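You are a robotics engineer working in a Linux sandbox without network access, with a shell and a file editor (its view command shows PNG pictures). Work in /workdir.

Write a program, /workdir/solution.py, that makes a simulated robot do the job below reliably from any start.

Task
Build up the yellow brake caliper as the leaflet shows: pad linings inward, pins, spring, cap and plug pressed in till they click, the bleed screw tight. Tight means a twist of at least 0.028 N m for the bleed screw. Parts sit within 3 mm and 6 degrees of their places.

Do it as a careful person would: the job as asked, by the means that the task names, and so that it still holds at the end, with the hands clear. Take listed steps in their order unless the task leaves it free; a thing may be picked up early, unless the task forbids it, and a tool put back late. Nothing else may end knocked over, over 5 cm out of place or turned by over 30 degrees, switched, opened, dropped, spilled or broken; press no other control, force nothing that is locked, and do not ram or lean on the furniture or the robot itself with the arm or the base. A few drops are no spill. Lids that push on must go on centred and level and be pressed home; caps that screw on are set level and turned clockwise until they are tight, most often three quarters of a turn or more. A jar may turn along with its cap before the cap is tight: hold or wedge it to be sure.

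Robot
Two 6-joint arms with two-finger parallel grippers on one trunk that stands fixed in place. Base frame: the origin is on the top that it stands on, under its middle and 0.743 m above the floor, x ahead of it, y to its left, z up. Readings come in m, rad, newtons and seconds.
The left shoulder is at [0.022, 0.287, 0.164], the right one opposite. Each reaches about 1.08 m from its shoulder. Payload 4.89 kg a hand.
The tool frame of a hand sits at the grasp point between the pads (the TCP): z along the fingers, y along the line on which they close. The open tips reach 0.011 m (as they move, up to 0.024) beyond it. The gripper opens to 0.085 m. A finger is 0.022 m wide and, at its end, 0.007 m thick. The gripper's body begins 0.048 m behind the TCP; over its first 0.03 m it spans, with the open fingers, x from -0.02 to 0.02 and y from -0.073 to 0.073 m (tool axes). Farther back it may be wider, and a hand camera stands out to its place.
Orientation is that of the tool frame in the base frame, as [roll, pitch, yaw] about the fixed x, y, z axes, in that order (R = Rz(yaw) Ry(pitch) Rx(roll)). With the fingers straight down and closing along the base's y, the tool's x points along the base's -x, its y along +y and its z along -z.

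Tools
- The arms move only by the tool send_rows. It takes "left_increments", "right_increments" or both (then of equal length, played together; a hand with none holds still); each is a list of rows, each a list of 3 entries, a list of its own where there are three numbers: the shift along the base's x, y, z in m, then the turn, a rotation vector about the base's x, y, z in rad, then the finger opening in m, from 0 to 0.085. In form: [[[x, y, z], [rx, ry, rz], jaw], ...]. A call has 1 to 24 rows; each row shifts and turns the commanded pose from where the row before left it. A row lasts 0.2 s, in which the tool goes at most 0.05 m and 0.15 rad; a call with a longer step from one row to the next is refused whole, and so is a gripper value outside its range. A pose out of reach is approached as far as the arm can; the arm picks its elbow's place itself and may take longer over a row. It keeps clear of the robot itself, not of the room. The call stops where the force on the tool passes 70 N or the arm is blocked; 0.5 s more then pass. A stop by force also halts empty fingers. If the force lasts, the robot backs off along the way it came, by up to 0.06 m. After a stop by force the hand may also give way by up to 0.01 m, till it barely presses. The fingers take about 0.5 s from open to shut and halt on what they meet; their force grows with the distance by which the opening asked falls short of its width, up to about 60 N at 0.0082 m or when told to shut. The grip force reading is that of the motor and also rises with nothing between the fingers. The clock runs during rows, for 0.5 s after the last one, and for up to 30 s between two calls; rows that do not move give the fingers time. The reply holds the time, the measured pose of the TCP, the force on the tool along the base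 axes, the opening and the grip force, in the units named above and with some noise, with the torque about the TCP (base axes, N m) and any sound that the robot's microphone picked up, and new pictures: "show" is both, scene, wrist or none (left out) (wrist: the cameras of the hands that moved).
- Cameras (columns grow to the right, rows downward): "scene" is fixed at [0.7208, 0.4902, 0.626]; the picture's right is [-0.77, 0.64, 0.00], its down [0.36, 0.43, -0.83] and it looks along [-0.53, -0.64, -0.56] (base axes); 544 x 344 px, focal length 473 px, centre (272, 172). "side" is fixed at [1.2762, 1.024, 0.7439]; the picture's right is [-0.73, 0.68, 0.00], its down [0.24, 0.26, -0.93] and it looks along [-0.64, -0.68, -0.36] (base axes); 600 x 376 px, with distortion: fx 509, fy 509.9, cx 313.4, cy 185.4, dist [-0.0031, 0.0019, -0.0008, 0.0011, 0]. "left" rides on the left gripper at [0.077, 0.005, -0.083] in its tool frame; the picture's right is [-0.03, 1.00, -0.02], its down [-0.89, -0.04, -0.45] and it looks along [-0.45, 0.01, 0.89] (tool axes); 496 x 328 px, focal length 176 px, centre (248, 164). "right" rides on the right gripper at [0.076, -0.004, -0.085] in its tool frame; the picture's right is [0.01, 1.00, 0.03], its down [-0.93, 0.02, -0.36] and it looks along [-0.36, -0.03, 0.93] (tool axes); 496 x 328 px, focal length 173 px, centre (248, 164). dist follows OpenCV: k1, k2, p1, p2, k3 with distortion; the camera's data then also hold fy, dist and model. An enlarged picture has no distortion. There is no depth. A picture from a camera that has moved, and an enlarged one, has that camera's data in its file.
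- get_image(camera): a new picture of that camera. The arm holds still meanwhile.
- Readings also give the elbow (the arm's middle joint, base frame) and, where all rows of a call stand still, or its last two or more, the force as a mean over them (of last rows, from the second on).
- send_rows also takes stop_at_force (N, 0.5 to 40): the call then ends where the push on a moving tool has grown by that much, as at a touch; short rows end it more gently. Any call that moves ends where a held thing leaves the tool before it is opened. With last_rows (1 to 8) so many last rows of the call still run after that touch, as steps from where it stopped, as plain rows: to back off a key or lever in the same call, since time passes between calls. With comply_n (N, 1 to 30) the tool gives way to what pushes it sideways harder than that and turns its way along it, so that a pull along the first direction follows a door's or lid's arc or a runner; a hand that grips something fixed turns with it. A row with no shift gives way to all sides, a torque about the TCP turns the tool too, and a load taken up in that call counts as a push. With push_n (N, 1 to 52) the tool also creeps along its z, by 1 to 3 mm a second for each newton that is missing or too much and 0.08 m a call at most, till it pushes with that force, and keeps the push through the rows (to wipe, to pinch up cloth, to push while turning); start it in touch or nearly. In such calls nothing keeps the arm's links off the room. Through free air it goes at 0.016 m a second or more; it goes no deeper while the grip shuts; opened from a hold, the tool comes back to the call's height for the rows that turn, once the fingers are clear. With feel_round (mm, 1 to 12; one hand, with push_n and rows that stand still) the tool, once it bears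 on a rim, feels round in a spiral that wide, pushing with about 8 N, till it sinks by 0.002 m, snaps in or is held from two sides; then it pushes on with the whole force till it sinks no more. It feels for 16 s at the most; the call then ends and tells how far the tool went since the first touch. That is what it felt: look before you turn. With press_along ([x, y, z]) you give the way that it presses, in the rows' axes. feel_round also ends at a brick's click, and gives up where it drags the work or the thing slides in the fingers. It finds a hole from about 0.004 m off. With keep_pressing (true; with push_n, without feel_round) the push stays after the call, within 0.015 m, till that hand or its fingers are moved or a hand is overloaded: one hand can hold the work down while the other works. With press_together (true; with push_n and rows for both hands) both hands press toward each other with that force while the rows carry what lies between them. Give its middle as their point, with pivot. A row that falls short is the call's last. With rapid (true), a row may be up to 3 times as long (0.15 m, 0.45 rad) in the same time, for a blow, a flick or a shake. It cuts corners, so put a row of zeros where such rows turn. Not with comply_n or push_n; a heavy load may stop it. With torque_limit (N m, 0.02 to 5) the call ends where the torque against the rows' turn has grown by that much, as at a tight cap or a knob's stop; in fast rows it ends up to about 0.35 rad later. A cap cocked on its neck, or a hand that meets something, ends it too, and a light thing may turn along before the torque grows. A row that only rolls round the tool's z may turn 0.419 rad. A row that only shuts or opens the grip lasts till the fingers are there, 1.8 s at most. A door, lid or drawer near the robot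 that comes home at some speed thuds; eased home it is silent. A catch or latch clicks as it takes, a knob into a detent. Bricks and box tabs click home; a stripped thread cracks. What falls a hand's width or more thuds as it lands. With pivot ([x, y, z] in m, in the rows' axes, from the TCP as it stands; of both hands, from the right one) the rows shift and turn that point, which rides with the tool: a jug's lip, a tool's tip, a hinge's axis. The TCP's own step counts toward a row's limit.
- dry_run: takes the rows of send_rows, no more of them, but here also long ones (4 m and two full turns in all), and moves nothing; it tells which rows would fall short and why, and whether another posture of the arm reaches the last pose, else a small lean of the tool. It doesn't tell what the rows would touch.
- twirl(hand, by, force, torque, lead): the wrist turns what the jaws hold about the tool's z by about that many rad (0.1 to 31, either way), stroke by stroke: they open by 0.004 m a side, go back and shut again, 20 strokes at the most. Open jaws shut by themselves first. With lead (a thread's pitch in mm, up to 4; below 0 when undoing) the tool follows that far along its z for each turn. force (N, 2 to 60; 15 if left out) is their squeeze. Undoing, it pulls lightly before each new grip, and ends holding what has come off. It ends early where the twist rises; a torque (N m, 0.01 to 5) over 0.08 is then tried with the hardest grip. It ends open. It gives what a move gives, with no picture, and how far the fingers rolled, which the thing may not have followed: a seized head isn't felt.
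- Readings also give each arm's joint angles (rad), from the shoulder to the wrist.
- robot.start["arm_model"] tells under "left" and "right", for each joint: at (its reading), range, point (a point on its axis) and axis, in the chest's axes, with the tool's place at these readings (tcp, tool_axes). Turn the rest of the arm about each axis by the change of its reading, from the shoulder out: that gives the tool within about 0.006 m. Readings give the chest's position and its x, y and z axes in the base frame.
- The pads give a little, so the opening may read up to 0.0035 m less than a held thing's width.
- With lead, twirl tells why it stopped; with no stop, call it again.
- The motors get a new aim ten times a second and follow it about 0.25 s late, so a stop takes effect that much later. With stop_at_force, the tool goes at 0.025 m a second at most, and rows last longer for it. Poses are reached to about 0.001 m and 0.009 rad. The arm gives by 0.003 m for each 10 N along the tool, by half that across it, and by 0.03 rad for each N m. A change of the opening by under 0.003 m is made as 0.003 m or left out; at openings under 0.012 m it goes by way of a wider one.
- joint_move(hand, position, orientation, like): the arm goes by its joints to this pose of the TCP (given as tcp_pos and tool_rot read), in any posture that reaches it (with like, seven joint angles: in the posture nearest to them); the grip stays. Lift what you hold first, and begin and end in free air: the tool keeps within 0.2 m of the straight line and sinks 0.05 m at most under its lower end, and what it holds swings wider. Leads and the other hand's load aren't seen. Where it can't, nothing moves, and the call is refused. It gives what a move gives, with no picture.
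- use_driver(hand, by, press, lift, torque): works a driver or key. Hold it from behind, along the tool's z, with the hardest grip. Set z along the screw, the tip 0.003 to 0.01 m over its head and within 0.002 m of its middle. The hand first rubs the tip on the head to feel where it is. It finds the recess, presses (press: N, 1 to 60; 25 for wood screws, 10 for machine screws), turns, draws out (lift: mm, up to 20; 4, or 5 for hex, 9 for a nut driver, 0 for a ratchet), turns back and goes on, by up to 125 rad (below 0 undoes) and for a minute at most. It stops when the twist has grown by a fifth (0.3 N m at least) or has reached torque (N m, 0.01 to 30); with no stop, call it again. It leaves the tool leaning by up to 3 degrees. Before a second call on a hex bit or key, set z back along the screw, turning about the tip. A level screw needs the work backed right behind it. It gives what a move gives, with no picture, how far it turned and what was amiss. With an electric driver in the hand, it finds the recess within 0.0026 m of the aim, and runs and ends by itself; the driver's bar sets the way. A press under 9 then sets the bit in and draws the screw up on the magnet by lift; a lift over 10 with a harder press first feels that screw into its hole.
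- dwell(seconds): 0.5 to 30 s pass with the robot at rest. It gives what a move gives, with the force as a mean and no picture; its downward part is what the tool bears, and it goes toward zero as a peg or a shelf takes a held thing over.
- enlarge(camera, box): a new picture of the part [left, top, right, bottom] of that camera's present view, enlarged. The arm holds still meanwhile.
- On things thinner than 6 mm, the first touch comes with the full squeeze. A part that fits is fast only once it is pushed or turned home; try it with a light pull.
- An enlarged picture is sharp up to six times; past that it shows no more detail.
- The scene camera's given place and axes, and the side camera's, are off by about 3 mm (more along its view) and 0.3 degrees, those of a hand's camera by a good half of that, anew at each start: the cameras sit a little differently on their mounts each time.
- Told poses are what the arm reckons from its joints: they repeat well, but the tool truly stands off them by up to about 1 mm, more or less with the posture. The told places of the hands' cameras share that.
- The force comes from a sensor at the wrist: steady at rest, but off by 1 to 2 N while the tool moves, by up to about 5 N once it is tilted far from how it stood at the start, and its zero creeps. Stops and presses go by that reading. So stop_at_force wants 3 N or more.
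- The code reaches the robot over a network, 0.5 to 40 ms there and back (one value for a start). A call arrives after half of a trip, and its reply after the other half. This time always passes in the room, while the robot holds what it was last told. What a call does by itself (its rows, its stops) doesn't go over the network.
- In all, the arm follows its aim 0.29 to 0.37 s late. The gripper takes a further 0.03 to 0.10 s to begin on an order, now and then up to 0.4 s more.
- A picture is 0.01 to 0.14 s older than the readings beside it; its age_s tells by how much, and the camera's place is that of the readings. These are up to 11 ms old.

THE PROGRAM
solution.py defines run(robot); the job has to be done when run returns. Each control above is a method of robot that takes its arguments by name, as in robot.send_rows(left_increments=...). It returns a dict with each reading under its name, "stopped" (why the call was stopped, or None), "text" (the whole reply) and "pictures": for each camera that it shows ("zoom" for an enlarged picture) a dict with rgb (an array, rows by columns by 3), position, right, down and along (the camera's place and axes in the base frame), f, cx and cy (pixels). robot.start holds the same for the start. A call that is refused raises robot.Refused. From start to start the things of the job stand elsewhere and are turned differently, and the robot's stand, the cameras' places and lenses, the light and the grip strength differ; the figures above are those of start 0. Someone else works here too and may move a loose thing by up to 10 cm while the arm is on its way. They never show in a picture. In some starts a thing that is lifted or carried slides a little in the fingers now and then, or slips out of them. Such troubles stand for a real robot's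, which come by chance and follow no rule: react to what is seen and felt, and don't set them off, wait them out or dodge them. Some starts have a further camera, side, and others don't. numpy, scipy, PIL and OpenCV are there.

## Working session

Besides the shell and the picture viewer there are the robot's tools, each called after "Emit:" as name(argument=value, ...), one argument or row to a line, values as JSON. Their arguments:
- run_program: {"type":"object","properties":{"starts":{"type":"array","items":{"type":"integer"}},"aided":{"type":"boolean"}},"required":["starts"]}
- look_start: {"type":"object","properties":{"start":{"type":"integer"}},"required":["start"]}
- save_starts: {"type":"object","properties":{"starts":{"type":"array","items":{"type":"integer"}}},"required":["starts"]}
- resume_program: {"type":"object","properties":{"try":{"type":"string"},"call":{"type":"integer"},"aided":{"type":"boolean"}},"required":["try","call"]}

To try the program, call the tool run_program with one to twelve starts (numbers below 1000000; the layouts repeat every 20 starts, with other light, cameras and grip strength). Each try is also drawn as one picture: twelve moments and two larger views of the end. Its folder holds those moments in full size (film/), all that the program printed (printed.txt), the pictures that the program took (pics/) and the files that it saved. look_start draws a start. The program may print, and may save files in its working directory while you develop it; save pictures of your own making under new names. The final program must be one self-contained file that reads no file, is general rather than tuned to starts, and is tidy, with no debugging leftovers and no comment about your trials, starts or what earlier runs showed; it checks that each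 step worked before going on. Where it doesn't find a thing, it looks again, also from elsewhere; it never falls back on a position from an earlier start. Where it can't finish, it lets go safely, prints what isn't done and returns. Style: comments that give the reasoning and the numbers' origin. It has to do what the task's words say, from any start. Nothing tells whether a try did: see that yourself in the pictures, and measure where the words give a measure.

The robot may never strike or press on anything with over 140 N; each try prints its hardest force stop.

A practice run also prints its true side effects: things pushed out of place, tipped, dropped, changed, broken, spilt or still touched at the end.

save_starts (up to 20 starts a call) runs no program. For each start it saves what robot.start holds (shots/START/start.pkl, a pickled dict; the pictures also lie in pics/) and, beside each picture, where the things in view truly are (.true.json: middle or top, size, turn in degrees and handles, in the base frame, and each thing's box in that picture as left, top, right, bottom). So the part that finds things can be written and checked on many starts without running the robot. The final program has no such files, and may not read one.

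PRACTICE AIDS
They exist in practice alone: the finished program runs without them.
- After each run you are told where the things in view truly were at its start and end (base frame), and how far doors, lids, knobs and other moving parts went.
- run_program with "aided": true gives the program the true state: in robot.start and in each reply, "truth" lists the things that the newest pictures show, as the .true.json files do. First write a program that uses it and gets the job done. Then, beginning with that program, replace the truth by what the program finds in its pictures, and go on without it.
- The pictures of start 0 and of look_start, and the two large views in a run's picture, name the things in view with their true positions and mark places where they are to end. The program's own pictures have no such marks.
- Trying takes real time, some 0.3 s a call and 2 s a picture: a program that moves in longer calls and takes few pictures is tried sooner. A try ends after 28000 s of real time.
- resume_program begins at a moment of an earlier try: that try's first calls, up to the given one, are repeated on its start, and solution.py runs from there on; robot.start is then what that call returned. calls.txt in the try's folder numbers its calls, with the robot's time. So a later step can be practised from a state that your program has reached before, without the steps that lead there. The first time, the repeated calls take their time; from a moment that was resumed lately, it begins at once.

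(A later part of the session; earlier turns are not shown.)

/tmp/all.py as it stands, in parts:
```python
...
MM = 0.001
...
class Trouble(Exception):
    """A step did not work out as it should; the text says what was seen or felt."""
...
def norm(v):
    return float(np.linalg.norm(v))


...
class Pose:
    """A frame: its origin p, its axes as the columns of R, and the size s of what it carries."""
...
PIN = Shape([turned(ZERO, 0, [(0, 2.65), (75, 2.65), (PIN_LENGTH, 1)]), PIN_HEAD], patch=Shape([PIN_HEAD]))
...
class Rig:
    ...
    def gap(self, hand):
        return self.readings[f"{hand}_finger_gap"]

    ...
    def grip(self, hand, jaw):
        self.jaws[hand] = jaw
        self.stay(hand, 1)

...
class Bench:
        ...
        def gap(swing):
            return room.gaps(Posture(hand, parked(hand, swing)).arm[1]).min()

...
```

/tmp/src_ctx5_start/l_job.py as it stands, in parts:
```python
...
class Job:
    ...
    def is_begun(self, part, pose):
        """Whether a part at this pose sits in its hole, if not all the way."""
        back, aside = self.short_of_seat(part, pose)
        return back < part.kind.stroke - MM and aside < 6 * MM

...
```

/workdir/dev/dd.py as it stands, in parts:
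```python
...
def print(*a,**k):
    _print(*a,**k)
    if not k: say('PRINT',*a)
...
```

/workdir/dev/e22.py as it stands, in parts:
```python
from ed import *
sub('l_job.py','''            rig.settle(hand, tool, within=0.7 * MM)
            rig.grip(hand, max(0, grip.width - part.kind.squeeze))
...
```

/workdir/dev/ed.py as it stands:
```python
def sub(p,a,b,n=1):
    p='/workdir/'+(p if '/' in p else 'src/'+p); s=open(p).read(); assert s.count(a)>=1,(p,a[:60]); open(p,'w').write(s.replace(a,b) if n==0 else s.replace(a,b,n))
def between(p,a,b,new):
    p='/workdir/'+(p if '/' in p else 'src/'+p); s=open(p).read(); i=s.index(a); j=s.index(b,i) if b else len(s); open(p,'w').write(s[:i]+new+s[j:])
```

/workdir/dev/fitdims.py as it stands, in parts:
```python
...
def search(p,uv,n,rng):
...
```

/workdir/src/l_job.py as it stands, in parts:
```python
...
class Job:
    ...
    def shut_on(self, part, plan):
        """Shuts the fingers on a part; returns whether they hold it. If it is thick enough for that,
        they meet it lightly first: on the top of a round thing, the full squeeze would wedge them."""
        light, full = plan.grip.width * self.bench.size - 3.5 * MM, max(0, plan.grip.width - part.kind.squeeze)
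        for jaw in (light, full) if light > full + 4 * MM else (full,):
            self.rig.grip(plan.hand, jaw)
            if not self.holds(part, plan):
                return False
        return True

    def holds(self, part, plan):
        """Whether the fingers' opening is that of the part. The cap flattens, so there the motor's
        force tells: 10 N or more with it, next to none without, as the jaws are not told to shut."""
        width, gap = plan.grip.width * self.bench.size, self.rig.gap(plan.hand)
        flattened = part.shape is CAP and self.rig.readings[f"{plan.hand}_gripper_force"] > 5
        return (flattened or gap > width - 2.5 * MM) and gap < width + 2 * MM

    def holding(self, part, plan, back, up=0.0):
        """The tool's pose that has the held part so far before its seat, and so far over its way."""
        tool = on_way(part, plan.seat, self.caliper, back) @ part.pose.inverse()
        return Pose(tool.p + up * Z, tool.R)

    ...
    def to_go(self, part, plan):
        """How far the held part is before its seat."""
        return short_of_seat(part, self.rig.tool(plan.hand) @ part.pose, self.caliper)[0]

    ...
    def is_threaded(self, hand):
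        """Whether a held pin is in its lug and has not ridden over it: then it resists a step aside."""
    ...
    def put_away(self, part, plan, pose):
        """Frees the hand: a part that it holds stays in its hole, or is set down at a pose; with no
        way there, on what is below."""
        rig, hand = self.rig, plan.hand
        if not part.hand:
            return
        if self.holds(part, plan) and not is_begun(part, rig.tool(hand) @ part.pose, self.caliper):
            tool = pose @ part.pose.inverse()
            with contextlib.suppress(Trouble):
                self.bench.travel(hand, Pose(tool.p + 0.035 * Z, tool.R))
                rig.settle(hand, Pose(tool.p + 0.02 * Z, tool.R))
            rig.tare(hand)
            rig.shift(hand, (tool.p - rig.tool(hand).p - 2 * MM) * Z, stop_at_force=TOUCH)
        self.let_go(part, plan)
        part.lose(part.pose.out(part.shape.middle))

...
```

```bash
cd /workdir && cat runs/061_start335/printed.txt; awk '/PLAN first pin/{f=1} f' runs/061_start335/trace.txt | grep -v "fit#" | cut -c1-210 | head -60
```

```text
front pad: neither hand has room to take it
first pin: it does not show where it was let go
real 566 s, cpu 112, 83 pictures, 210 MB
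 704.7 PLAN first pin right   lean 0 cost 0.00 short 0.000 [[0.7, 0.62, 0.05, 1.25], [0.33, 0.47, 0.11, 0.35]]
 704.7  way right [0.78 0.71 0.19 0.78] [0.7  0.62 0.1  1.25] room [1. 1.] top 0.17 n 6
 712.2 take travel r 6  [444.0, 80.7, 98.8] F [0.1, 0.8, -0.5] gap 18.7 0.1 
 713.5 take settle r 2  [444.7, 80.6, 73.4] F [0.0, 1.1, -0.2] gap 18.7 0.0 
 715.2 attempt take r 1 {'stop_at_force': 7.0} [444.7, 80.7, 48.6] F [0.4, 0.7, -0.2] gap 18.7 0.1 
 716.5 shut_on grip r 1  [444.7, 80.7, 48.3] F [0.1, 0.7, -0.1] gap 9.1 27.7 
 717.4 shut_on grip r 1  [444.7, 80.7, 48.3] F [-0.0, 0.5, -0.1] gap 9.1 28.1 
 719.1 carry_in lift r 5  [444.7, 80.2, 83.3] F [-0.1, 0.7, -0.9] gap 9.1 28.3 
 719.1  way right [0.7  0.62 0.08 1.25] [0.28 0.54 0.15 0.3 ] room [1.   0.99] top 0.18 n 14
 722.9 carry_in travel r 14  [546.1, -139.8, 145.7] F [0.1, 0.9, -0.3] gap 9.1 28.4 
 724.2 attempt carry_in r 1 {'stop_at_force': 7.0} [546.1, -139.7, 130.4] F [0.3, 0.8, -0.6] gap 9.1 27.8 
 725.7 attempt carry_in r 1 {'stop_at_force': 7.0} [546.9, -140.6, 114.8] F [0.4, 1.0, -0.4] gap 9.1 28.4 
 726.6 carry_in settle r 1  [547.0, -140.4, 115.8] F [0.6, 0.6, -0.4] gap 9.1 28.2 
 727.5 carry_in settle r 1  [547.0, -140.4, 115.9] F [0.1, 0.8, -0.7] gap 9.1 27.8 
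 728.4 carry_in settle r 1  [546.7, -140.6, 114.9] F [0.1, 1.1, -0.4] gap 9.1 28.4 
 729.3 carry_in settle r 1  [546.7, -140.5, 115.0] F [0.1, 1.0, -0.4] gap 9.1 28.1 
 730.4 slide tare r 2  [546.7, -140.5, 115.0] F [0.2, 1.0, -0.5] gap 9.1 27.8 
 731.7 carry_in slide r 17 {'stop_at_force': 13.0} [543.4, -140.3, 116.1] F [-0.3, 1.1, -0.4] gap 9.1 27.9 {'stopped': "stopped in row 4 (right hand): the force on the tool changed by as much as was asked; the 
 733.0 carry_in slide r 17 {'stop_at_force': 13.0} [540.3, -140.3, 116.2] F [0.7, 0.9, -0.4] gap 9.1 28.0 {'stopped': "stopped in row 4 (right hand): the force on the tool changed by as much as was asked; the c
 734.2 carry_in slide r 16 {'stop_at_force': 13.0} [538.0, -140.3, 115.7] F [0.1, 0.9, -1.0] gap 9.1 27.8 {'stopped': "stopped in row 4 (right hand): the force on the tool changed by as much as was asked; the c
 735.6 carry_in slide r 16 {'stop_at_force': 13.0} [532.3, -140.0, 115.9] F [0.3, 0.6, -0.4] gap 9.1 28.0 {'stopped': "stopped in row 4 (right hand): the force on the tool changed by as much as was asked; the c
 736.9 carry_in slide r 15 {'stop_at_force': 13.0} [528.9, -140.1, 116.2] F [0.4, 0.9, -0.3] gap 9.1 27.3 {'stopped': "stopped in row 4 (right hand): the force on the tool changed by as much as was asked; the c
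 738.2 carry_in slide r 14 {'stop_at_force': 13.0} [524.1, -140.0, 116.6] F [0.5, 1.2, -0.4] gap 9.1 28.2 {'stopped': "stopped in row 4 (right hand): the force on the tool changed by as much as was asked; the c
 739.6 carry_in slide r 13 {'stop_at_force': 13.0} [518.8, -140.4, 115.8] F [-0.2, 0.7, 0.6] gap 5.7 17.6 {'stopped': "stopped in row 4 (right hand): the force on the tool changed by as much as was asked; the c
 740.7 let_go grip r 1  [519.7, -139.5, 115.9] F [0.1, 0.8, -0.3] gap 18.7 0.1 
 742.2 attempt let_go r 4  [519.9, -139.6, 165.3] F [0.2, 1.0, -0.7] gap 18.7 0.0 
 742.2 PRINT first pin: it does not show where it was let go
 742.2  way right [0.3  0.52 0.17 0.31] [0.28 0.54 0.19 0.28] room [1. 1.] top 0.19 n 3
 746.0 go_over travel r 3  [542.0, -140.2, 191.4] F [-0.2, 1.5, -0.5] gap 18.7 0.1 
 746.0  way right [0.28 0.54 0.19 0.29] [0.32 0.65 0.19 0.32] room [1. 1.] top 0.19 n 5
 752.5 go_over travel r 5  [633.8, -89.0, 191.2] F [-0.1, 0.8, -0.2] gap 18.7 0.0 
 752.5  way right [0.32 0.65 0.19 0.32] [0.16 0.6  0.19 0.16] room [1. 1.] top 0.19 n 5
 754.6 go_over travel r 5  [634.6, -189.6, 191.2] F [0.6, 1.3, -0.5] gap 18.7 0.0 
 754.6 PLAN first pin right   lean 2 cost 0.40 short 0.000 [[0.28, 0.55, 0.03, -2.87], [0.33, 0.47, 0.12, 0.35]]
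 754.6  way right [0.16 0.6  0.19 0.16] [ 0.28  0.55  0.08 -2.87] room [1. 1.] top 0.19 n 24
 761.7 take travel r 24  [555.2, -139.7, 78.5] F [0.4, 0.8, 0.2] gap 18.7 0.2 
 763.0 take settle r 2  [554.8, -139.1, 52.4] F [0.4, 0.9, -0.2] gap 18.7 0.1 
 764.7 attempt take r 1 {'stop_at_force': 7.0} [553.8, -139.6, 28.0] F [0.4, 0.8, -0.1] gap 18.7 0.0 
 766.5 shut_on grip r 1  [553.8, -139.5, 28.0] F [0.4, 0.9, 0.0] gap 9.1 19.7 
 767.6 shut_on grip r 1  [553.8, -139.5, 28.0] F [0.5, 0.9, -0.1] gap 9.1 42.2 
 769.3 carry_in lift r 5  [553.7, -139.7, 62.7] F [0.4, 0.8, -1.0] gap 9.1 42.0 
 769.3  way right [ 0.28  0.55  0.06 -2.88] [0.28 0.55 0.15 0.3 ] room [1.   0.99] top 0.15 n 26
 775.1 carry_in travel r 24  [547.5, -139.1, 151.3] F [0.5, 1.2, -0.5] gap 9.1 42.1 
 776.2 carry_in travel r 2  [546.7, -139.9, 153.5] F [0.4, 0.6, -0.6] gap 9.1 41.8 
 777.6 attempt carry_in r 1 {'stop_at_force': 7.0} [546.8, -139.8, 136.5] F [0.4, 0.7, -0.3] gap 9.1 41.9 
 778.7 carry_in settle r 1  [547.5, -140.5, 137.2] F [0.7, 0.9, -0.5] gap 9.1 41.5 
 780.0 attempt carry_in r 1 {'stop_at_force': 7.0} [546.3, -140.6, 121.8] F [0.7, 0.9, -0.2] gap 9.1 42.1 
 780.9 carry_in settle r 1  [547.0, -141.5, 121.5] F [0.4, 0.7, 0.0] gap 9.1 41.6 
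 781.8 carry_in settle r 1  [546.3, -140.6, 121.1] F [0.8, 0.8, 0.4] gap 9.1 41.4 
 782.7 carry_in settle r 1  [546.2, -140.6, 121.0] F [0.9, 0.9, 0.1] gap 9.1 41.4 
 783.6 carry_in settle r 1  [547.3, -140.5, 121.8] F [0.7, 1.0, 0.0] gap 9.1 41.3 
 784.5 carry_in settle r 1  [547.5, -140.4, 121.4] F [0.2, 0.9, -0.4] gap 9.1 41.8 
 785.5 carry_in settle r 1  [546.7, -141.1, 121.6] F [0.4, 0.9, -0.3] gap 9.1 41.3 
 786.4 carry_in settle r 1  [546.7, -141.1, 121.6] F [0.6, 0.8, -0.4] gap 9.1 41.9 
 787.5 slide tare r 2  [546.7, -141.1, 121.6] F [0.5, 0.9, -0.3] gap 9.1 42.4 
 790.4 carry_in slide r 17 {'stop_at_force': 13.0} [498.0, -139.6, 120.1] F [-7.4, 0.9, -1.0] gap 9.1 41.3 {'stopped': "stopped in row 12 (right hand): the force on the tool changed by as much as was asked; the
 792.5 attempt press r 1 {'stop_at_force': 35} [467.0, -139.1, 121.1] F [8.8, 1.9, -1.9] gap 9.1 41.7 
 793.4 attempt press r 1  [464.4, -138.7, 121.1] F [8.9, 0.1, -1.5] gap 9.1 41.9 
 794.4 attempt press r 1  [462.3, -139.0, 121.1] F [9.0, 1.2, -2.4] gap 9.1 41.4 {'heard': 'snap'}
 795.3 press ease r 1  [462.4, -138.8, 120.7] F [3.6, -0.2, 1.6] gap 9.1 41.9 
```

```bash
cd /workdir && cat > /tmp/pinstats.py <<'EOF'
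import glob,re,sys
import numpy as np
# all pin slide sequences in debug runs
rows=[]
for d in sorted(glob.glob('runs/0[4-6]*_start*')):
    try: T=open(d+'/trace.txt').read().splitlines()
    except: continue
    part=None; seq=[]; last=None
    for l in T:
        m=re.search(r'PLAN (.*?) (left|right) (begun)?.*short (\S+)',l)
        if m:
            if seq: rows.append((d,part,seq))
            part=(m[1],m[3],m[4]); seq=[]
        m=re.search(r'\[(-?[\d.]+), (-?[\d.]+), (-?[\d.]+)\] F (\[.*?\]) gap (\S+)',l)
        if m:
            p=np.array([float(m[i]) for i in (1,2,3)])
            if part and 'pin' in part[0] and ' slide ' in l and ('stop_at_force' in l or 'feel_round' in l):
                seq.append('%s%.1f/g%s%s'%('F' if 'feel_round' in l else '',np.linalg.norm(p-last),m[5],'*' if 'snap' in l else ''))
            last=p
    if seq: rows.append((d,part,seq))
print(len(rows))
for d,part,seq in rows:
    if not part[1] and float(seq[0].split('/')[0].strip('F'))<15: print(d[5:],part,seq)
EOF
python /tmp/pinstats.py | cut -c1-260
```

```text
453
040_start83 ('second pin', None, '0.054') ['10.6/g5.6', '0.9/g5.6', '0.1/g6.0', 'F21.2/g5.6', '2.5/g5.6']
040_start92 ('second pin', None, '0.000') ['4.3/g5.1', '1.1/g5.1', '0.7/g5.1', 'F1.6/g5.1', '1.0/g5.6', 'F1.2/g5.6', '0.5/g5.6', '7.6/g5.6', '0.7/g5.6', '0.6/g5.1', 'F1.6/g5.6', '0.4/g5.6', 'F1.8/g5.6', '0.5/g5.6', '14.0/g5.6', '0.6/g5.6', '0.2/g5.6', 'F1.7/g5
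041_start103 ('second pin', None, '0.054') ['9.8/g5.6', '0.8/g5.6', '2.0/g5.6', '0.7/g5.6', 'F17.6/g5.6', '1.0/g5.6']
041_start99 ('second pin', None, '0.049') ['11.6/g5.6', '18.3/g5.6']
043_start106 ('first pin', None, '0.052') ['0.0/g5.7', '0.0/g5.7', 'F79.3/g5.7', '41.3/g5.7', '0.0/g5.7', '0.0/g5.7']
043_start106 ('first pin', None, '0.054') ['2.5/g5.7', '0.6/g5.7', '0.3/g5.7', 'F35.6/g5.7', '6.6/g5.7']
045_start123 ('second pin', None, '0.054') ['12.6/g5.7', '0.5/g6.0', '0.8/g6.0', 'F5.8/g5.7', '0.2/g6.0', 'F1.3/g6.0', '0.1/g6.0', '15.7/g5.7', '1.8/g5.7', '0.2/g5.7', '2.0/g6.0', '2.5/g6.0', '0.5/g6.0', 'F2.7/g6.0', '0.8/g6.3', 'F3.2/g5.7', '0.2/g5.7', '20.0/
046_start139 ('second pin', None, '0.049') ['6.8/g5.1', '1.6/g5.5', '1.7/g5.5', '2.0/g5.1', '18.3/g5.1']
046_start143 ('second pin', None, '0.054') ['11.2/g5.6', '0.7/g5.6', '2.7/g5.6', '1.6/g5.9', '3.9/g5.6', '4.3/g5.6', '4.6/g5.6']
046_start163 ('second pin', None, '0.054') ['10.7/g5.7', '2.4/g5.7', '2.3/g6.0', '3.5/g6.0', '2.2/g5.7', '6.4/g5.7', '2.7/g5.7']
049_start203 ('second pin', None, '0.054') ['10.5/g5.5', '1.2/g5.5', '0.9/g5.5', 'F19.8/g5.5', '2.2/g5.5']
049_start204 ('second pin', None, '0.000') ['5.7/g9.2', '0.6/g9.2', '0.3/g9.2', 'F41.3/g9.2', '6.5/g9.2']
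049_start206 ('first pin', None, '0.054') ['4.2/g5.7', '0.2/g5.7', '0.2/g5.7', 'F5.6/g5.7', '1.6/g5.7', 'F5.7/g5.7', '0.9/g5.7', '32.0/g5.7']
053_start223 ('second pin', None, '0.049') ['9.7/g5.4', '0.5/g5.4', '1.2/g5.4', 'F25.8/g5.4', '1.5/g5.4']
053_start230 ('first pin', None, '0.000') ['3.8/g8.6', '0.3/g8.6', '0.4/g9.4', 'F2.8/g8.6', '1.0/g8.6', 'F1.1/g8.6', '1.0/g8.6', '82.7/g8.6']
054_start239 ('first pin', None, '0.052') ['9.5/g5.2', '0.2/g5.2', '0.1/g5.2', 'F15.7/g5.2', '14.1/g5.2', '0.6/g5.2', '0.1/g5.2', 'F26.9/g5.2']
054_start239 ('first pin', None, '0.047') ['2.6/g5.2', '0.5/g5.2', '0.2/g5.2', 'F34.4/g5.2', '1.2/g5.2']
055_start239 ('second pin', None, '0.049') ['11.1/g5.6', '2.9/g5.6', '20.9/g5.6']
055_start243 ('second pin', None, '0.054') ['9.0/g5.6', '1.2/g5.6', '1.9/g5.6', '2.5/g5.9', '12.3/g5.6', '3.0/g5.6']
055_start263 ('second pin', None, '0.054') ['11.2/g5.6', '1.8/g5.6', '1.1/g5.6', '2.3/g5.6', '3.2/g5.6', '5.9/g5.6', '2.9/g5.6']
060_start339 ('second pin', None, '0.049') ['4.3/g5.1', '4.0/g5.5', '0.8/g5.5', '21.8/g5.5']
060_start343 ('second pin', None, '0.054') ['9.7/g5.6', '1.4/g5.6', '3.0/g5.9', '3.4/g5.9', '7.6/g5.6', '4.5/g5.6']
061_start335 ('first pin', None, '0.000') ['3.5/g9.1', '3.1/g9.1', '2.4/g9.1', '5.7/g9.1', '3.4/g9.1', '4.8/g9.1', '5.4/g5.7']
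```

```bash
cd /workdir && cat runs/060_start342/printed.txt; awk '/PLAN first pin/{f=1} /PLAN spring/{f=0} f' runs/060_start342/trace.txt | grep -v "fit#" | grep -E "PLAN|slide|press|PRINT|MEASURE" | cut -c1-150 | head -70; grep -n "PIN_LENGTH\|CRADLE" src/c_models.py src/a_head.py; sed -n 69,79p src/c_models.py
```

```text
first pin: it slipped out of the fingers
first pin: it slipped out of the fingers
first pin: it slipped out of the fingers
first pin: it slipped out of the fingers
first pin: it slipped out of the fingers
second pin: it slipped out of the fingers
second pin: it slipped out of the fingers
second pin: it slipped out of the fingers
real 902 s, cpu 117, 141 pictures, 231 MB
 109.4 PLAN first pin left   lean 0 cost 0.12 short 0.000 [[0.37, 0.63, 0.04, 0.96], [0.73, 0.74, 0.11, 0.76]]
 139.8 slide tare l 2  [601.0, -171.8, 106.6] F [-0.1, -0.2, -0.1] gap 9.4 21.3 
 144.0 carry_in slide l 18 {'stop_at_force': 13.0} [520.5, -173.6, 107.3] F [10.8, -0.3, -0.1] gap 5.8 13.7 
 148.1 PRINT first pin: it slipped out of the fingers
 149.8 PLAN first pin left begun  lean 1 cost 0.00 short 0.000 [[0.7, 0.76, 0.11, 0.73], [0.73, 0.74, 0.11, 0.75]]
 161.3 slide tare l 2  [557.9, -172.9, 106.3] F [0.8, 0.0, 0.3] gap 9.4 22.0 
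 163.7 attempt slide l 9 {'stop_at_force': 13.0} [520.5, -174.0, 106.6] F [8.9, -1.0, 0.4] gap 5.8 14.1 
 167.4 PRINT first pin: it slipped out of the fingers
 168.9 PLAN first pin left begun  lean 0 cost 0.00 short 0.000 [[0.7, 0.76, 0.11, 0.72], [0.73, 0.74, 0.11, 0.75]]
 179.2 slide tare l 2  [557.7, -173.3, 105.7] F [0.1, 0.2, 0.5] gap 9.4 22.1 
 181.4 attempt slide l 8 {'stop_at_force': 13.0} [521.0, -173.8, 106.6] F [8.5, -0.4, 0.5] gap 5.8 14.2 
 185.1 PRINT first pin: it slipped out of the fingers
 186.6 PLAN first pin left begun  lean 0 cost 0.00 short 0.000 [[0.7, 0.76, 0.11, 0.73], [0.73, 0.74, 0.11, 0.75]]
 197.1 slide tare l 2  [558.0, -173.0, 105.6] F [0.1, 0.3, 0.6] gap 9.4 22.2 
 199.3 attempt slide l 8 {'stop_at_force': 13.0} [522.0, -173.6, 106.4] F [8.5, -0.5, 0.4] gap 5.8 14.0 
 202.6 PRINT first pin: it slipped out of the fingers
 204.0 PLAN first pin left begun  lean 1 cost 0.00 short 0.000 [[0.7, 0.76, 0.11, 0.73], [0.73, 0.74, 0.11, 0.75]]
 217.6 slide tare l 2  [557.1, -173.2, 106.6] F [-0.0, 0.1, 0.3] gap 9.4 22.6 
 219.8 attempt slide l 8 {'stop_at_force': 13.0} [521.4, -173.6, 107.5] F [8.4, -1.0, 0.1] gap 5.8 14.3 
 223.9 PRINT first pin: it slipped out of the fingers
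 225.5 PLAN first pin left begun  lean 0 cost 0.12 short 0.000 [[0.7, 0.76, 0.11, 0.73], [0.73, 0.74, 0.11, 0.76]]
 240.5 slide tare l 2  [554.9, -173.5, 106.7] F [-0.3, -0.1, 0.0] gap 9.4 22.5 
 241.9 attempt slide l 8 {'stop_at_force': 13.0} [545.0, -174.0, 106.8] F [-9.5, 0.5, 0.1] gap 9.4 23.0 {'stopped': "stopped in row 4 (left hand): the
 243.6 attempt press l 1 {'stop_at_force': 35} [524.2, -173.9, 107.1] F [9.7, -0.9, -0.2] gap 5.8 14.4 
 244.4 attempt press l 1  [521.6, -174.0, 107.6] F [9.6, -1.1, -0.4] gap 5.8 14.5 
 245.2 attempt press l 1  [520.3, -174.0, 107.2] F [11.0, 0.5, -0.2] gap 5.8 14.2 
 246.1 attempt press l 1  [517.6, -174.0, 107.8] F [11.8, 0.5, -0.1] gap 5.8 14.5 
 246.9 attempt press l 1  [517.5, -173.9, 107.9] F [18.1, -1.4, -0.2] gap 5.8 14.0 
 247.7 attempt press l 1  [517.4, -173.8, 108.1] F [27.1, -2.7, -0.3] gap 5.8 14.5 
 248.5 attempt press l 1  [517.3, -173.8, 108.1] F [32.7, -2.2, -0.1] gap 5.8 14.4 
 249.3 attempt press l 1  [517.2, -173.8, 108.1] F [42.2, -3.9, -0.1] gap 5.8 14.6 
 250.2 attempt press l 1  [517.1, -173.8, 108.2] F [47.1, -2.5, -0.2] gap 5.8 14.3 
 251.0 attempt press l 1  [517.1, -173.8, 108.2] F [53.7, -4.9, -0.1] gap 5.8 14.1 
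 251.8 attempt press l 1  [517.1, -173.9, 108.3] F [61.3, -2.6, -0.4] gap 5.8 14.1 
 252.6 press ease l 1  [517.4, -174.0, 108.2] F [22.4, 7.5, 3.0] gap 5.8 14.2 
 253.5 press ease l 1  [517.6, -174.0, 108.2] F [10.0, 3.8, 2.5] gap 5.8 14.7 
 254.3 press ease l 1  [517.7, -173.9, 108.1] F [5.0, 2.2, 2.7] gap 5.8 14.5 
 255.1 press ease l 1  [517.7, -173.9, 108.0] F [2.8, 0.9, 1.3] gap 5.8 13.6 
 257.5 MEASURE first pin  [  0.1 -36.5   0.4] 0.4
 268.3 thumb_home press l 2 {'stop_at_force': 35} [530.1, -172.9, 107.3] F [14.5, -0.7, 0.0] gap 0.0 21.5 
 269.1 thumb_home press l 1  [528.5, -173.2, 107.3] F [16.4, -1.0, -0.2] gap 0.0 22.1 {'heard': 'snap'}
 269.9 press ease l 1  [528.8, -173.7, 106.9] F [7.7, 0.2, 0.6] gap 0.0 21.6 
 270.7 press ease l 1  [528.6, -173.8, 106.8] F [2.7, 0.1, 0.1] gap 0.0 21.7 
 274.0 MEASURE first pin fast [-0.1  0.4  0.3] 0.4
 274.0 PLAN second pin left   lean 0 cost 0.00 short 0.000 [[0.32, 0.59, 0.04, 0.92], [0.69, 0.7, 0.11, 0.71]]
 296.7 slide tare l 2  [602.8, -126.7, 105.8] F [-0.5, 0.2, -0.1] gap 9.4 21.8 
 300.7 carry_in slide l 17 {'stop_at_force': 13.0} [520.7, -128.1, 106.5] F [8.6, -1.2, -0.5] gap 5.8 13.7 
 303.9 PRINT second pin: it slipped out of the fingers
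 305.5 PLAN second pin left begun  lean 0 cost 0.00 short 0.000 [[0.65, 0.73, 0.11, 0.68], [0.68, 0.7, 0.11, 0.71]]
 320.6 slide tare l 2  [556.9, -126.8, 105.9] F [2.5, 0.3, 0.1] gap 9.4 22.3 
 323.0 attempt slide l 9 {'stop_at_force': 13.0} [519.3, -127.6, 106.9] F [8.8, -0.1, 0.2] gap 5.8 14.3 
 326.7 PRINT second pin: it slipped out of the fingers
 328.3 PLAN second pin left begun  lean 0 cost 0.00 short 0.000 [[0.65, 0.73, 0.11, 0.68], [0.68, 0.7, 0.11, 0.71]]
 344.8 slide tare l 2  [556.9, -126.5, 106.5] F [4.3, -0.6, 0.4] gap 9.4 22.2 
 347.0 attempt slide l 8 {'stop_at_force': 13.0} [526.4, -128.2, 106.8] F [-3.6, -0.6, 0.2] gap 5.8 29.5 {'stopped': "stopped in row 8 (left hand): th
 350.3 PRINT second pin: it slipped out of the fingers
 351.8 PLAN second pin left begun  lean 1 cost 0.12 short 0.000 [[0.65, 0.73, 0.11, 0.67], [0.69, 0.7, 0.11, 0.71]]
 362.9 slide tare l 2  [558.3, -126.9, 106.9] F [-0.5, -0.3, -0.0] gap 9.4 21.9 
 364.6 attempt slide l 9 {'stop_at_force': 13.0} [542.2, -127.3, 106.6] F [-3.8, -0.1, -1.0] gap 9.4 21.9 {'stopped': "stopped in row 6 (left hand): t
 366.3 attempt press l 1 {'stop_at_force': 35} [521.5, -127.5, 107.8] F [10.5, -1.6, -0.4] gap 5.8 14.3 
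 367.1 attempt press l 1  [519.5, -127.6, 107.7] F [10.6, -0.6, -0.5] gap 5.8 13.8 
 367.9 attempt press l 1  [516.9, -128.0, 108.0] F [13.3, -0.8, -0.2] gap 5.8 14.1 
 368.8 attempt press l 1  [516.9, -128.0, 108.0] F [20.1, -1.2, -1.3] gap 5.8 13.9 
 369.6 attempt press l 1  [516.8, -128.0, 108.0] F [27.2, -3.5, -2.0] gap 5.8 13.9 
 370.4 attempt press l 1  [516.7, -128.0, 108.0] F [32.7, -2.4, -2.2] gap 5.8 14.3 
 371.2 attempt press l 1  [516.6, -127.9, 108.1] F [42.5, -4.2, -3.6] gap 5.8 14.5 
 372.0 attempt press l 1  [516.5, -127.9, 108.1] F [47.3, -2.1, -2.2] gap 5.8 14.0 
 372.9 attempt press l 1  [516.4, -127.9, 108.2] F [56.2, -3.6, -3.9] gap 5.8 13.7 
 373.7 press ease l 1  [516.7, -128.1, 108.1] F [19.4, 7.2, 5.2] gap 5.8 14.0 
 374.5 press ease l 1  [517.0, -128.4, 107.7] F [6.9, 2.9, 4.1] gap 5.8 13.8 
src/c_models.py:60:BLOCK_TOP, CRADLE_XS, CRADLE_Y, CRADLE_Z = 18.5, (-71.25, -23.35), -40.55, 31.35
src/c_models.py:71:             for x in CRADLE_XS for side in (-1, 1) for end in (-1, 1)]
src/c_models.py:97:PIN_LENGTH, HEAD_LENGTH = 80.0, 11.0
src/c_models.py:99:PIN = Shape([turned(ZERO, 0, [(0, 2.65), (75, 2.65), (PIN_LENGTH, 1)]), PIN_HEAD], patch=Shape([PIN_HEAD]))
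def block_shape():
    posts = [box((x + side * 3.4, x + side * 10.1), (end * 20.3, end * 27.4), (17, 31.95))
             for x in CRADLE_XS for side in (-1, 1) for end in (-1, 1)]
    return Shape([box((-100.2, 100.2), (-71.25, 71.25), (0, BLOCK_TOP))] + posts)


# Spring: origin under its middle, level with its feet; x along it. Only the upper face shines,
# so the sheet is drawn thinner than it is.
SPRING_HEIGHT = 26.2
```

```bash
cd /workdir && cat >> /tmp/pinstats.py <<'EOF'
print('--- head grips with more than one stop')
for d,part,seq in rows:
    if len(seq)>1 and float(seq[0].split('/g')[1].strip('*'))>7: print(d[5:],part,seq)
print('--- slid off')
for d,part,seq in rows:
    if float(part[2])<0.018 and float(seq[-1].split('/g')[1].strip('*'))<7: print(d[5:],part,seq[:8])
EOF
python /tmp/pinstats.py | awk '/^---/{f=1} f' | cut -c1-220
```

```text
--- head grips with more than one stop
049_start204 ('second pin', None, '0.000') ['5.7/g9.2', '0.6/g9.2', '0.3/g9.2', 'F41.3/g9.2', '6.5/g9.2']
053_start230 ('first pin', None, '0.000') ['3.8/g8.6', '0.3/g8.6', '0.4/g9.4', 'F2.8/g8.6', '1.0/g8.6', 'F1.1/g8.6', '1.0/g8.6', '82.7/g8.6']
061_start335 ('first pin', None, '0.000') ['3.5/g9.1', '3.1/g9.1', '2.4/g9.1', '5.7/g9.1', '3.4/g9.1', '4.8/g9.1', '5.4/g5.7']
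--- slid off
040_start92 ('second pin', None, '0.000') ['4.3/g5.1', '1.1/g5.1', '0.7/g5.1', 'F1.6/g5.1', '1.0/g5.6', 'F1.2/g5.6', '0.5/g5.6', '7.6/g5.6']
060_start342 ('first pin', None, '0.000') ['80.5/g5.8']
060_start342 ('first pin', 'begun', '0.000') ['37.4/g5.8']
060_start342 ('first pin', 'begun', '0.000') ['36.7/g5.8']
060_start342 ('first pin', 'begun', '0.000') ['36.0/g5.8']
060_start342 ('first pin', 'begun', '0.000') ['35.7/g5.8']
060_start342 ('second pin', None, '0.000') ['82.1/g5.8']
060_start342 ('second pin', 'begun', '0.000') ['37.6/g5.8']
060_start342 ('second pin', 'begun', '0.000') ['30.5/g5.8']
061_start335 ('first pin', None, '0.000') ['3.5/g9.1', '3.1/g9.1', '2.4/g9.1', '5.7/g9.1', '3.4/g9.1', '4.8/g9.1', '5.4/g5.7']
```

```bash
cd /workdir && cp -r src src_bak12 && cd dev && python - <<'EOF'
from ed import sub
sub('l_job.py','''            if not self.holds(part, plan):
                if part.shape is PIN and rig.gap(hand) > 3 * MM:
                    return True  # a weak grip has slid off its head, so it has to be pressed on from behind
                raise Trouble("it slipped out of the fingers")
            if part.fast or''','''            if self.by_shank(part, plan) and self.is_threaded(hand):
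                return True  # the grip is too weak for it, so it has to be pressed on from behind
            if not self.holds(part, plan):
                raise Trouble("it slipped in the fingers")
            if part.fast or''')
sub('l_job.py','''    def holding(self, part, plan, back, up=0.0):''','''    def by_shank(self, part, plan):
        """Whether the fingers have slid off a pin's head and now hold it by its shank."""
        return part.shape is PIN and 3 * MM < self.rig.gap(plan.hand) <= plan.grip.width * self.bench.size - 2.5 * MM

    def holding(self, part, plan, back, up=0.0):''')
sub('l_job.py','''        if self.holds(part, plan) and not is_begun(part, rig.tool(hand) @ part.pose, self.caliper):
            tool = pose''','''        held = self.holds(part, plan) or self.by_shank(part, plan)
        if held and not is_begun(part, rig.tool(hand) @ part.pose, self.caliper):
            tool = pose''')
EOF
cd .. && grep -n "by_shank" src/l_job.py
```

```text
145:    def by_shank(self, part, plan):
231:            if self.by_shank(part, plan) and self.is_threaded(hand):
352:        held = self.holds(part, plan) or self.by_shank(part, plan)
```

```bash
cd /workdir/dev && python - <<'EOF'
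from ed import sub
sub('l_job.py','''            if self.by_shank(part, plan) and self.is_threaded(hand):
                return True  # the grip is too weak for it, so it has to be pressed on from behind
''','''            if self.by_shank(part, plan):
                if self.is_threaded(hand):
                    return True  # the grip is too weak for it, so it has to be pressed on from behind
                part.pose = part.pose @ Pose((self.to_go(part, plan) - kind.stroke) * X)  # it never entered
''')
EOF
cd .. && ./mk.sh && python dev/lint.py; awk 'length>120' src/*.py; ./mk.sh debug.py
```

```text
2360 solution.py
undefined []
unused [] []
2426 solution.py
```

Emit:
run_program(
  starts=[342,345,346,347,348,349,350,351,352,353,354,355],
)

```text
start 342: the program ran to its end; ended at 558 s after 443 calls; force stops 0; side effects: none; picture: runs/062_start342/film.png
truly, at the start (base frame, m): caliper pad middle [0.452, -0.355, 0.044], turned 127.0 degrees; caliper pad middle [0.399, -0.395, 0.044], turned 127.0 degrees; pad pin middle [0.564, 0.041, 0.026], turned 125.0 degrees; pad pin middle [0.537, 0.08, 0.026], turned 125.0 degrees; pad spring middle [0.376, -0.259, 0.008], turned 113.0 degrees; bleed screw middle [0.47, 0.092, 0.019], turned 55.0 degrees; dust cap middle [0.506, 0.131, 0.021], turned 46.0 degrees; inlet plug middle [0.443, 0.131, 0.016], turned 153.0 degrees; small parts block middle [0.519, 0.097, 0.011], turned 125.0 degrees; pad rack middle [0.426, -0.375, 0.009], turned 127.0 degrees; leaflet middle [0.175, -0.053, 0.12], turned 88.0 degrees
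truly, at the end (base frame, m): caliper pad middle [0.449, -0.153, 0.063], turned 91.0 degrees; caliper pad middle [0.487, -0.152, 0.063], turned -89.0 degrees; pad pin middle [0.474, -0.175, 0.09], turned 91.0 degrees; pad pin middle [0.473, -0.129, 0.09], turned 91.0 degrees; pad spring middle [0.468, -0.152, 0.1], turned 91.0 degrees; bleed screw middle [0.423, -0.1, 0.101], turned -137.0 degrees; dust cap middle [0.423, -0.1, 0.113], turned 31.0 degrees; inlet plug middle [0.425, -0.207, 0.098], turned 119.0 degrees
real 722 s, cpu 85, 109 pictures, 230 MB

start 345: the program ran to its end; ended at 580 s after 443 calls; force stops 0; side effects: none; picture: runs/062_start345/film.png
truly, at the start (base frame, m): caliper pad middle [0.513, -0.416, 0.045], turned 80.0 degrees; caliper pad middle [0.446, -0.405, 0.045], turned 80.0 degrees; pad pin middle [0.531, 0.084, 0.027], turned 91.0 degrees; pad pin middle [0.529, 0.132, 0.027], turned 91.0 degrees; pad spring middle [0.346, -0.381, 0.009], turned 85.0 degrees; bleed screw middle [0.478, 0.18, 0.019], turned 103.0 degrees; dust cap middle [0.562, 0.166, 0.022], turned -71.0 degrees; inlet plug middle [0.477, 0.228, 0.017], turned -113.0 degrees; leaflet middle [0.284, 0.026, 0.12], turned 77.0 degrees; pad rack middle [0.479, -0.41, 0.01], turned 80.0 degrees; small parts block middle [0.523, 0.156, 0.012], turned 91.0 degrees
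truly, at the end (base frame, m): caliper pad middle [0.47, -0.128, 0.065], turned 86.0 degrees; caliper pad middle [0.507, -0.131, 0.065], turned -94.0 degrees; pad pin middle [0.495, -0.106, 0.093], turned 86.0 degrees; pad pin middle [0.492, -0.153, 0.093], turned 86.0 degrees; pad spring middle [0.488, -0.129, 0.102], turned 87.0 degrees; bleed screw middle [0.447, -0.072, 0.104], turned -173.0 degrees; dust cap middle [0.447, -0.072, 0.116], turned -82.0 degrees; inlet plug middle [0.44, -0.181, 0.101], turned -147.0 degrees
real 707 s, cpu 75, 107 pictures, 228 MB

start 346: the program ran to its end; ended at 613 s after 486 calls; force stops 0; side effects: none; picture: runs/062_start346/film.png
truly, at the start (base frame, m): caliper pad middle [0.054, 0.135, 0.044], turned 90.0 degrees; caliper pad middle [0.123, 0.135, 0.044], turned 90.0 degrees; pad pin middle [0.221, -0.234, 0.025], turned -83.0 degrees; pad pin middle [0.227, -0.283, 0.025], turned -83.0 degrees; pad spring middle [0.194, 0.23, 0.006], turned -93.0 degrees; bleed screw middle [0.284, -0.326, 0.017], turned -40.0 degrees; dust cap middle [0.198, -0.328, 0.02], turned -157.0 degrees; inlet plug middle [0.29, -0.376, 0.015], turned -92.0 degrees; leaflet middle [0.44, -0.158, 0.129], turned -90.0 degrees
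truly, at the end (base frame, m): caliper pad middle [0.153, -0.053, 0.064], turned -90.0 degrees; caliper pad middle [0.115, -0.051, 0.064], turned 90.0 degrees; pad pin middle [0.129, -0.028, 0.092], turned -91.0 degrees; pad pin middle [0.127, -0.076, 0.092], turned -91.0 degrees; pad spring middle [0.134, -0.052, 0.102], turned -91.0 degrees; bleed screw middle [0.179, -0.108, 0.103], turned -15.0 degrees; dust cap middle [0.179, -0.108, 0.116], turned -159.0 degrees; inlet plug middle [0.181, 0.003, 0.1], turned -100.0 degrees
spring: it is no longer where it was seen
real 800 s, cpu 116, 116 pictures, 230 MB

start 347: the program ran to its end; ended at 533 s after 405 calls; force stops 0; side effects: none; picture: runs/062_start347/film.png
truly, at the start (base frame, m): caliper pad middle [0.51, -0.217, 0.042], turned 116.0 degrees; caliper pad middle [0.449, -0.247, 0.042], turned 116.0 degrees; pad pin middle [0.307, 0.134, 0.024], turned 126.0 degrees; pad pin middle [0.279, 0.173, 0.024], turned 126.0 degrees; pad spring middle [0.312, -0.215, 0.005], turned 114.0 degrees; bleed screw middle [0.21, 0.183, 0.016], turned -77.0 degrees; dust cap middle [0.265, 0.249, 0.019], turned -33.0 degrees; inlet plug middle [0.181, 0.222, 0.013], turned -127.0 degrees; leaflet middle [0.173, -0.267, 0.121], turned 125.0 degrees; pad rack middle [0.48, -0.232, 0.006], turned 116.0 degrees; small parts block middle [0.259, 0.189, 0.008], turned 126.0 degrees
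truly, at the end (base frame, m): caliper pad middle [0.329, -0.041, 0.061], turned 130.0 degrees; caliper pad middle [0.358, -0.017, 0.061], turned -49.0 degrees; pad pin middle [0.362, -0.042, 0.089], turned 131.0 degrees; pad pin middle [0.332, -0.007, 0.089], turned 131.0 degrees; pad spring middle [0.343, -0.029, 0.099], turned 130.0 degrees; bleed screw middle [0.273, -0.016, 0.1], turned -95.0 degrees; dust cap middle [0.273, -0.016, 0.112], turned -38.0 degrees; inlet plug middle [0.344, -0.099, 0.097], turned -153.0 degrees
real 703 s, cpu 75, 104 pictures, 231 MB

start 348: the program ran to its end; ended at 759 s after 597 calls; force stops 0; side effects: none; picture: runs/062_start348/film.png
truly, at the start (base frame, m): caliper pad middle [0.505, -0.363, 0.05], turned 139.0 degrees; caliper pad middle [0.46, -0.415, 0.05], turned 139.0 degrees; pad pin middle [0.516, 0.032, 0.032], turned 74.0 degrees; pad pin middle [0.529, 0.08, 0.032], turned 74.0 degrees; pad spring middle [0.301, -0.373, 0.013], turned 84.0 degrees; bleed screw middle [0.494, 0.141, 0.024], turned 89.0 degrees; dust cap middle [0.578, 0.101, 0.026], turned -30.0 degrees; inlet plug middle [0.507, 0.189, 0.021], turned 172.0 degrees; small parts block middle [0.53, 0.105, 0.016], turned 74.0 degrees; pad rack middle [0.483, -0.389, 0.014], turned 139.0 degrees; leaflet middle [0.279, -0.018, 0.141], turned 84.0 degrees
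truly, at the end (base frame, m): caliper pad middle [0.512, -0.156, 0.07], turned -95.0 degrees; caliper pad middle [0.473, -0.152, 0.07], turned 85.0 degrees; pad pin middle [0.497, -0.178, 0.098], turned 85.0 degrees; pad pin middle [0.515, 0.127, 0.023], turned 12.0 degrees; pad spring middle [0.301, -0.373, 0.013], turned 84.0 degrees; bleed screw middle [0.494, 0.141, 0.024], turned 92.0 degrees; dust cap middle [0.525, 0.128, 0.026], turned -21.0 degrees; inlet plug middle [0.507, 0.188, 0.021], turned 172.0 degrees
back pad: stopped in row 5 (right hand): the held thing left the tool; the commanded pose is now the measured one
second pin: it does not show in the fingers as it should
second pin: neither hand has room to take it
second pin: neither hand has room to take it
second pin: it was not found
Stopped: the second pin could not be put in. Not fitted: second pin, spring, bleed screw, inlet plug, dust cap
real 1013 s, cpu 288, 254 pictures, 222 MB

start 349: the program ran to its end; ended at 599 s after 461 calls; force stops 0; side effects: none; picture: runs/062_start349/film.png
truly, at the start (base frame, m): caliper pad middle [0.43, -0.36, 0.05], turned -109.0 degrees; caliper pad middle [0.374, -0.32, 0.05], turned -110.0 degrees; pad pin middle [0.418, 0.061, 0.032], turned 73.0 degrees; pad pin middle [0.432, 0.107, 0.032], turned 73.0 degrees; pad spring middle [0.269, -0.348, 0.013], turned 77.0 degrees; bleed screw middle [0.399, 0.168, 0.024], turned -125.0 degrees; dust cap middle [0.466, 0.173, 0.026], turned -142.0 degrees; inlet plug middle [0.414, 0.215, 0.021], turned -49.0 degrees; pad rack middle [0.399, -0.35, 0.014], turned 71.0 degrees; small parts block middle [0.434, 0.132, 0.016], turned 73.0 degrees; leaflet middle [0.189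, -0.033, 0.133], turned 92.0 degrees
truly, at the end (base frame, m): caliper pad middle [0.429, -0.158, 0.069], turned 88.0 degrees; caliper pad middle [0.466, -0.16, 0.069], turned -92.0 degrees; pad pin middle [0.453, -0.182, 0.097], turned 88.0 degrees; pad pin middle [0.455, -0.135, 0.097], turned 88.0 degrees; pad spring middle [0.448, -0.159, 0.106], turned 88.0 degrees; bleed screw middle [0.405, -0.103, 0.108], turned 25.0 degrees; dust cap middle [0.405, -0.103, 0.12], turned -179.0 degrees; inlet plug middle [0.401, -0.211, 0.105], turned -93.0 degrees
first pin: stopped in row 5 (left hand): the held thing left the tool; the commanded pose is now the measured one
real 742 s, cpu 87, 104 pictures, 226 MB

start 350: the program ran to its end; ended at 670 s after 481 calls; force stops 0; side effects: none; picture: runs/062_start350/film.png
truly, at the start (base frame, m): caliper pad middle [0.147, -0.28, 0.041], turned 44.0 degrees; caliper pad middle [0.101, -0.232, 0.041], turned 44.0 degrees; pad pin middle [0.219, 0.097, 0.024], turned 101.0 degrees; pad pin middle [0.21, 0.143, 0.024], turned 101.0 degrees; pad spring middle [0.006, -0.292, 0.006], turned 113.0 degrees; bleed screw middle [0.154, 0.179, 0.016], turned 146.0 degrees; dust cap middle [0.21, 0.207, 0.019], turned -165.0 degrees; inlet plug middle [0.145, 0.225, 0.014], turned 65.0 degrees
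truly, at the end (base frame, m): caliper pad middle [0.156, -0.05, 0.06], turned -90.0 degrees; caliper pad middle [0.119, -0.048, 0.06], turned 90.0 degrees; pad pin middle [0.144, -0.072, 0.087], turned 90.0 degrees; pad pin middle [0.144, -0.027, 0.087], turned 90.0 degrees; pad spring middle [0.138, -0.049, 0.096], turned 90.0 degrees; bleed screw middle [0.095, 0.003, 0.097], turned -32.0 degrees; dust cap middle [0.095, 0.003, 0.11], turned 179.0 degrees; inlet plug middle [0.095, -0.101, 0.095], turned 53.0 degrees
spring: stopped in row 5 (left hand): the held thing left the tool; the commanded pose is now the measured one
real 856 s, cpu 127, 125 pictures, 239 MB

start 351: the program ran to its end; ended at 563 s after 426 calls; force stops 0; side effects: none; picture: runs/062_start351/film.png
truly, at the start (base frame, m): caliper pad middle [0.528, -0.451, 0.046], turned 70.0 degrees; caliper pad middle [0.466, -0.428, 0.046], turned 70.0 degrees; pad pin middle [0.588, 0.034, 0.028], turned 95.0 degrees; pad pin middle [0.584, 0.081, 0.028], turned 95.0 degrees; pad spring middle [0.236, -0.338, 0.01], turned 58.0 degrees; bleed screw middle [0.532, 0.125, 0.021], turned -14.0 degrees; dust cap middle [0.584, 0.119, 0.023], turned 30.0 degrees; inlet plug middle [0.528, 0.172, 0.018], turned 32.0 degrees; pad rack middle [0.497, -0.439, 0.011], turned 70.0 degrees; small parts block middle [0.577, 0.105, 0.013], turned 95.0 degrees; leaflet middle [0.293, -0.021, 0.131], turned 82.0 degrees
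truly, at the end (base frame, m): caliper pad middle [0.505, -0.159, 0.065], turned -96.0 degrees; caliper pad middle [0.467, -0.155, 0.065], turned 84.0 degrees; pad pin middle [0.491, -0.181, 0.092], turned 84.0 degrees; pad pin middle [0.495, -0.135, 0.092], turned 84.0 degrees; pad spring middle [0.486, -0.157, 0.102], turned 83.0 degrees; bleed screw middle [0.449, -0.1, 0.103], turned 18.0 degrees; dust cap middle [0.449, -0.1, 0.115], turned 8.0 degrees; inlet plug middle [0.437, -0.205, 0.1], turned -9.0 degrees
spring: it is no longer where it was seen
real 728 s, cpu 99, 107 pictures, 229 MB

start 352: the program ran to its end; ended at 495 s after 381 calls; force stops 0; side effects: none; picture: runs/062_start352/film.png
truly, at the start (base frame, m): caliper pad middle [0.526, -0.31, 0.046], turned 82.0 degrees; caliper pad middle [0.459, -0.301, 0.046], turned 82.0 degrees; pad pin middle [0.496, 0.098, 0.029], turned 117.0 degrees; pad pin middle [0.474, 0.14, 0.029], turned 117.0 degrees; pad spring middle [0.332, -0.318, 0.01], turned 81.0 degrees; bleed screw middle [0.409, 0.16, 0.021], turned 135.0 degrees; dust cap middle [0.47, 0.167, 0.023], turned -22.0 degrees; inlet plug middle [0.386, 0.203, 0.018], turned 63.0 degrees; small parts block middle [0.458, 0.159, 0.013], turned 117.0 degrees; pad rack middle [0.493, -0.306, 0.011], turned 82.0 degrees
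truly, at the end (base frame, m): caliper pad middle [0.455, -0.091, 0.065], turned 96.0 degrees; caliper pad middle [0.492, -0.086, 0.065], turned -84.0 degrees; pad pin middle [0.477, -0.065, 0.093], turned 96.0 degrees; pad pin middle [0.483, -0.111, 0.093], turned 96.0 degrees; pad spring middle [0.473, -0.089, 0.103], turned 96.0 degrees; bleed screw middle [0.424, -0.04, 0.104], turned -135.0 degrees; dust cap middle [0.424, -0.04, 0.116], turned -32.0 degrees; inlet plug middle [0.435, -0.147, 0.101], turned 42.0 degrees
real 632 s, cpu 72, 99 pictures, 225 MB

start 353: the program ran to its end; ended at 671 s after 547 calls; force stops 0; side effects: none; picture: runs/062_start353/film.png
truly, at the start (base frame, m): caliper pad middle [0.17, 0.236, 0.042], turned 77.0 degrees; caliper pad middle [0.235, 0.222, 0.042], turned 77.0 degrees; pad pin middle [0.127, -0.155, 0.024], turned -126.0 degrees; pad pin middle [0.1, -0.194, 0.024], turned -126.0 degrees; pad spring middle [0.337, 0.197, 0.006], turned -103.0 degrees; inlet plug middle [0.083, -0.3, 0.014], turned 51.0 degrees; leaflet middle [0.404, -0.134, 0.117], turned -74.0 degrees; brake cleaner can middle [0.629, 0.516, 0.093], turned -87.0 degrees
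truly, at the end (base frame, m): caliper pad middle [0.158, 0.054, 0.061], turned -95.0 degrees; caliper pad middle [0.122, 0.056, 0.061], turned 85.0 degrees; pad pin middle [0.136, 0.078, 0.088], turned -95.0 degrees; pad pin middle [0.132, 0.032, 0.088], turned -95.0 degrees; pad spring middle [0.14, 0.055, 0.098], turned -95.0 degrees; bleed screw middle [0.179, -0.002, 0.099], turned -61.0 degrees; dust cap middle [0.179, -0.002, 0.111], turned 101.0 degrees; inlet plug middle [0.188, 0.104, 0.096], turned 82.0 degrees
real 799 s, cpu 92, 118 pictures, 234 MB

start 354: the program ran to its end; ended at 508 s after 411 calls; force stops 0; side effects: none; picture: runs/062_start354/film.png
truly, at the start (base frame, m): caliper pad middle [0.523, -0.248, 0.049], turned 66.0 degrees; caliper pad middle [0.462, -0.221, 0.049], turned 66.0 degrees; pad pin middle [0.419, 0.177, 0.031], turned 60.0 degrees; pad pin middle [0.443, 0.218, 0.031], turned 60.0 degrees; pad spring middle [0.378, -0.22, 0.013], turned 101.0 degrees; bleed screw middle [0.424, 0.284, 0.023], turned -19.0 degrees; dust cap middle [0.494, 0.238, 0.026], turned 46.0 degrees; inlet plug middle [0.448, 0.325, 0.021], turned 86.0 degrees; small parts block middle [0.45, 0.242, 0.016], turned 60.0 degrees; pad rack middle [0.493, -0.235, 0.014], turned 66.0 degrees
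truly, at the end (base frame, m): caliper pad middle [0.488, -0.025, 0.068], turned -88.0 degrees; caliper pad middle [0.451, -0.026, 0.068], turned 93.0 degrees; pad pin middle [0.476, -0.048, 0.095], turned 92.0 degrees; pad pin middle [0.475, -0.003, 0.095], turned 93.0 degrees; pad spring middle [0.469, -0.026, 0.105], turned 93.0 degrees; bleed screw middle [0.423, 0.026, 0.106], turned 168.0 degrees; dust cap middle [0.423, 0.026, 0.118], turned 34.0 degrees; inlet plug middle [0.427, -0.081, 0.103], turned 58.0 degrees
real 653 s, cpu 74, 100 pictures, 225 MB

start 355: the program ran to its end; ended at 643 s after 517 calls; force stops 0; side effects: none; picture: runs/062_start355/film.png
truly, at the start (base frame, m): caliper pad middle [0.393, -0.305, 0.05], turned 78.0 degrees; caliper pad middle [0.327, -0.29, 0.05], turned 78.0 degrees; pad pin middle [0.404, 0.104, 0.032], turned 60.0 degrees; pad pin middle [0.428, 0.146, 0.032], turned 60.0 degrees; pad spring middle [0.227, -0.276, 0.013], turned 74.0 degrees; bleed screw middle [0.41, 0.213, 0.024], turned 74.0 degrees; dust cap middle [0.462, 0.183, 0.027], turned -84.0 degrees; inlet plug middle [0.434, 0.255, 0.021], turned -110.0 degrees; small parts block middle [0.436, 0.17, 0.016], turned 60.0 degrees; leaflet middle [0.208, 0.006, 0.127], turned 89.0 degrees; pad rack middle [0.36, -0.298, 0.014], turned 78.0 degrees
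truly, at the end (base frame, m): caliper pad middle [0.391, -0.114, 0.069], turned 89.0 degrees; caliper pad middle [0.43, -0.114, 0.069], turned -91.0 degrees; pad pin middle [0.416, -0.138, 0.097], turned -91.0 degrees; pad pin middle [0.417, -0.091, 0.097], turned 89.0 degrees; pad spring middle [0.41, -0.114, 0.107], turned 89.0 degrees; bleed screw middle [0.366, -0.059, 0.108], turned -117.0 degrees; dust cap middle [0.366, -0.059, 0.12], turned -99.0 degrees; inlet plug middle [0.365, -0.168, 0.105], turned -171.0 degrees
first pin: stopped in row 6 (right hand): the held thing left the tool; the commanded pose is now the measured one
real 831 s, cpu 124, 155 pictures, 234 MB
```

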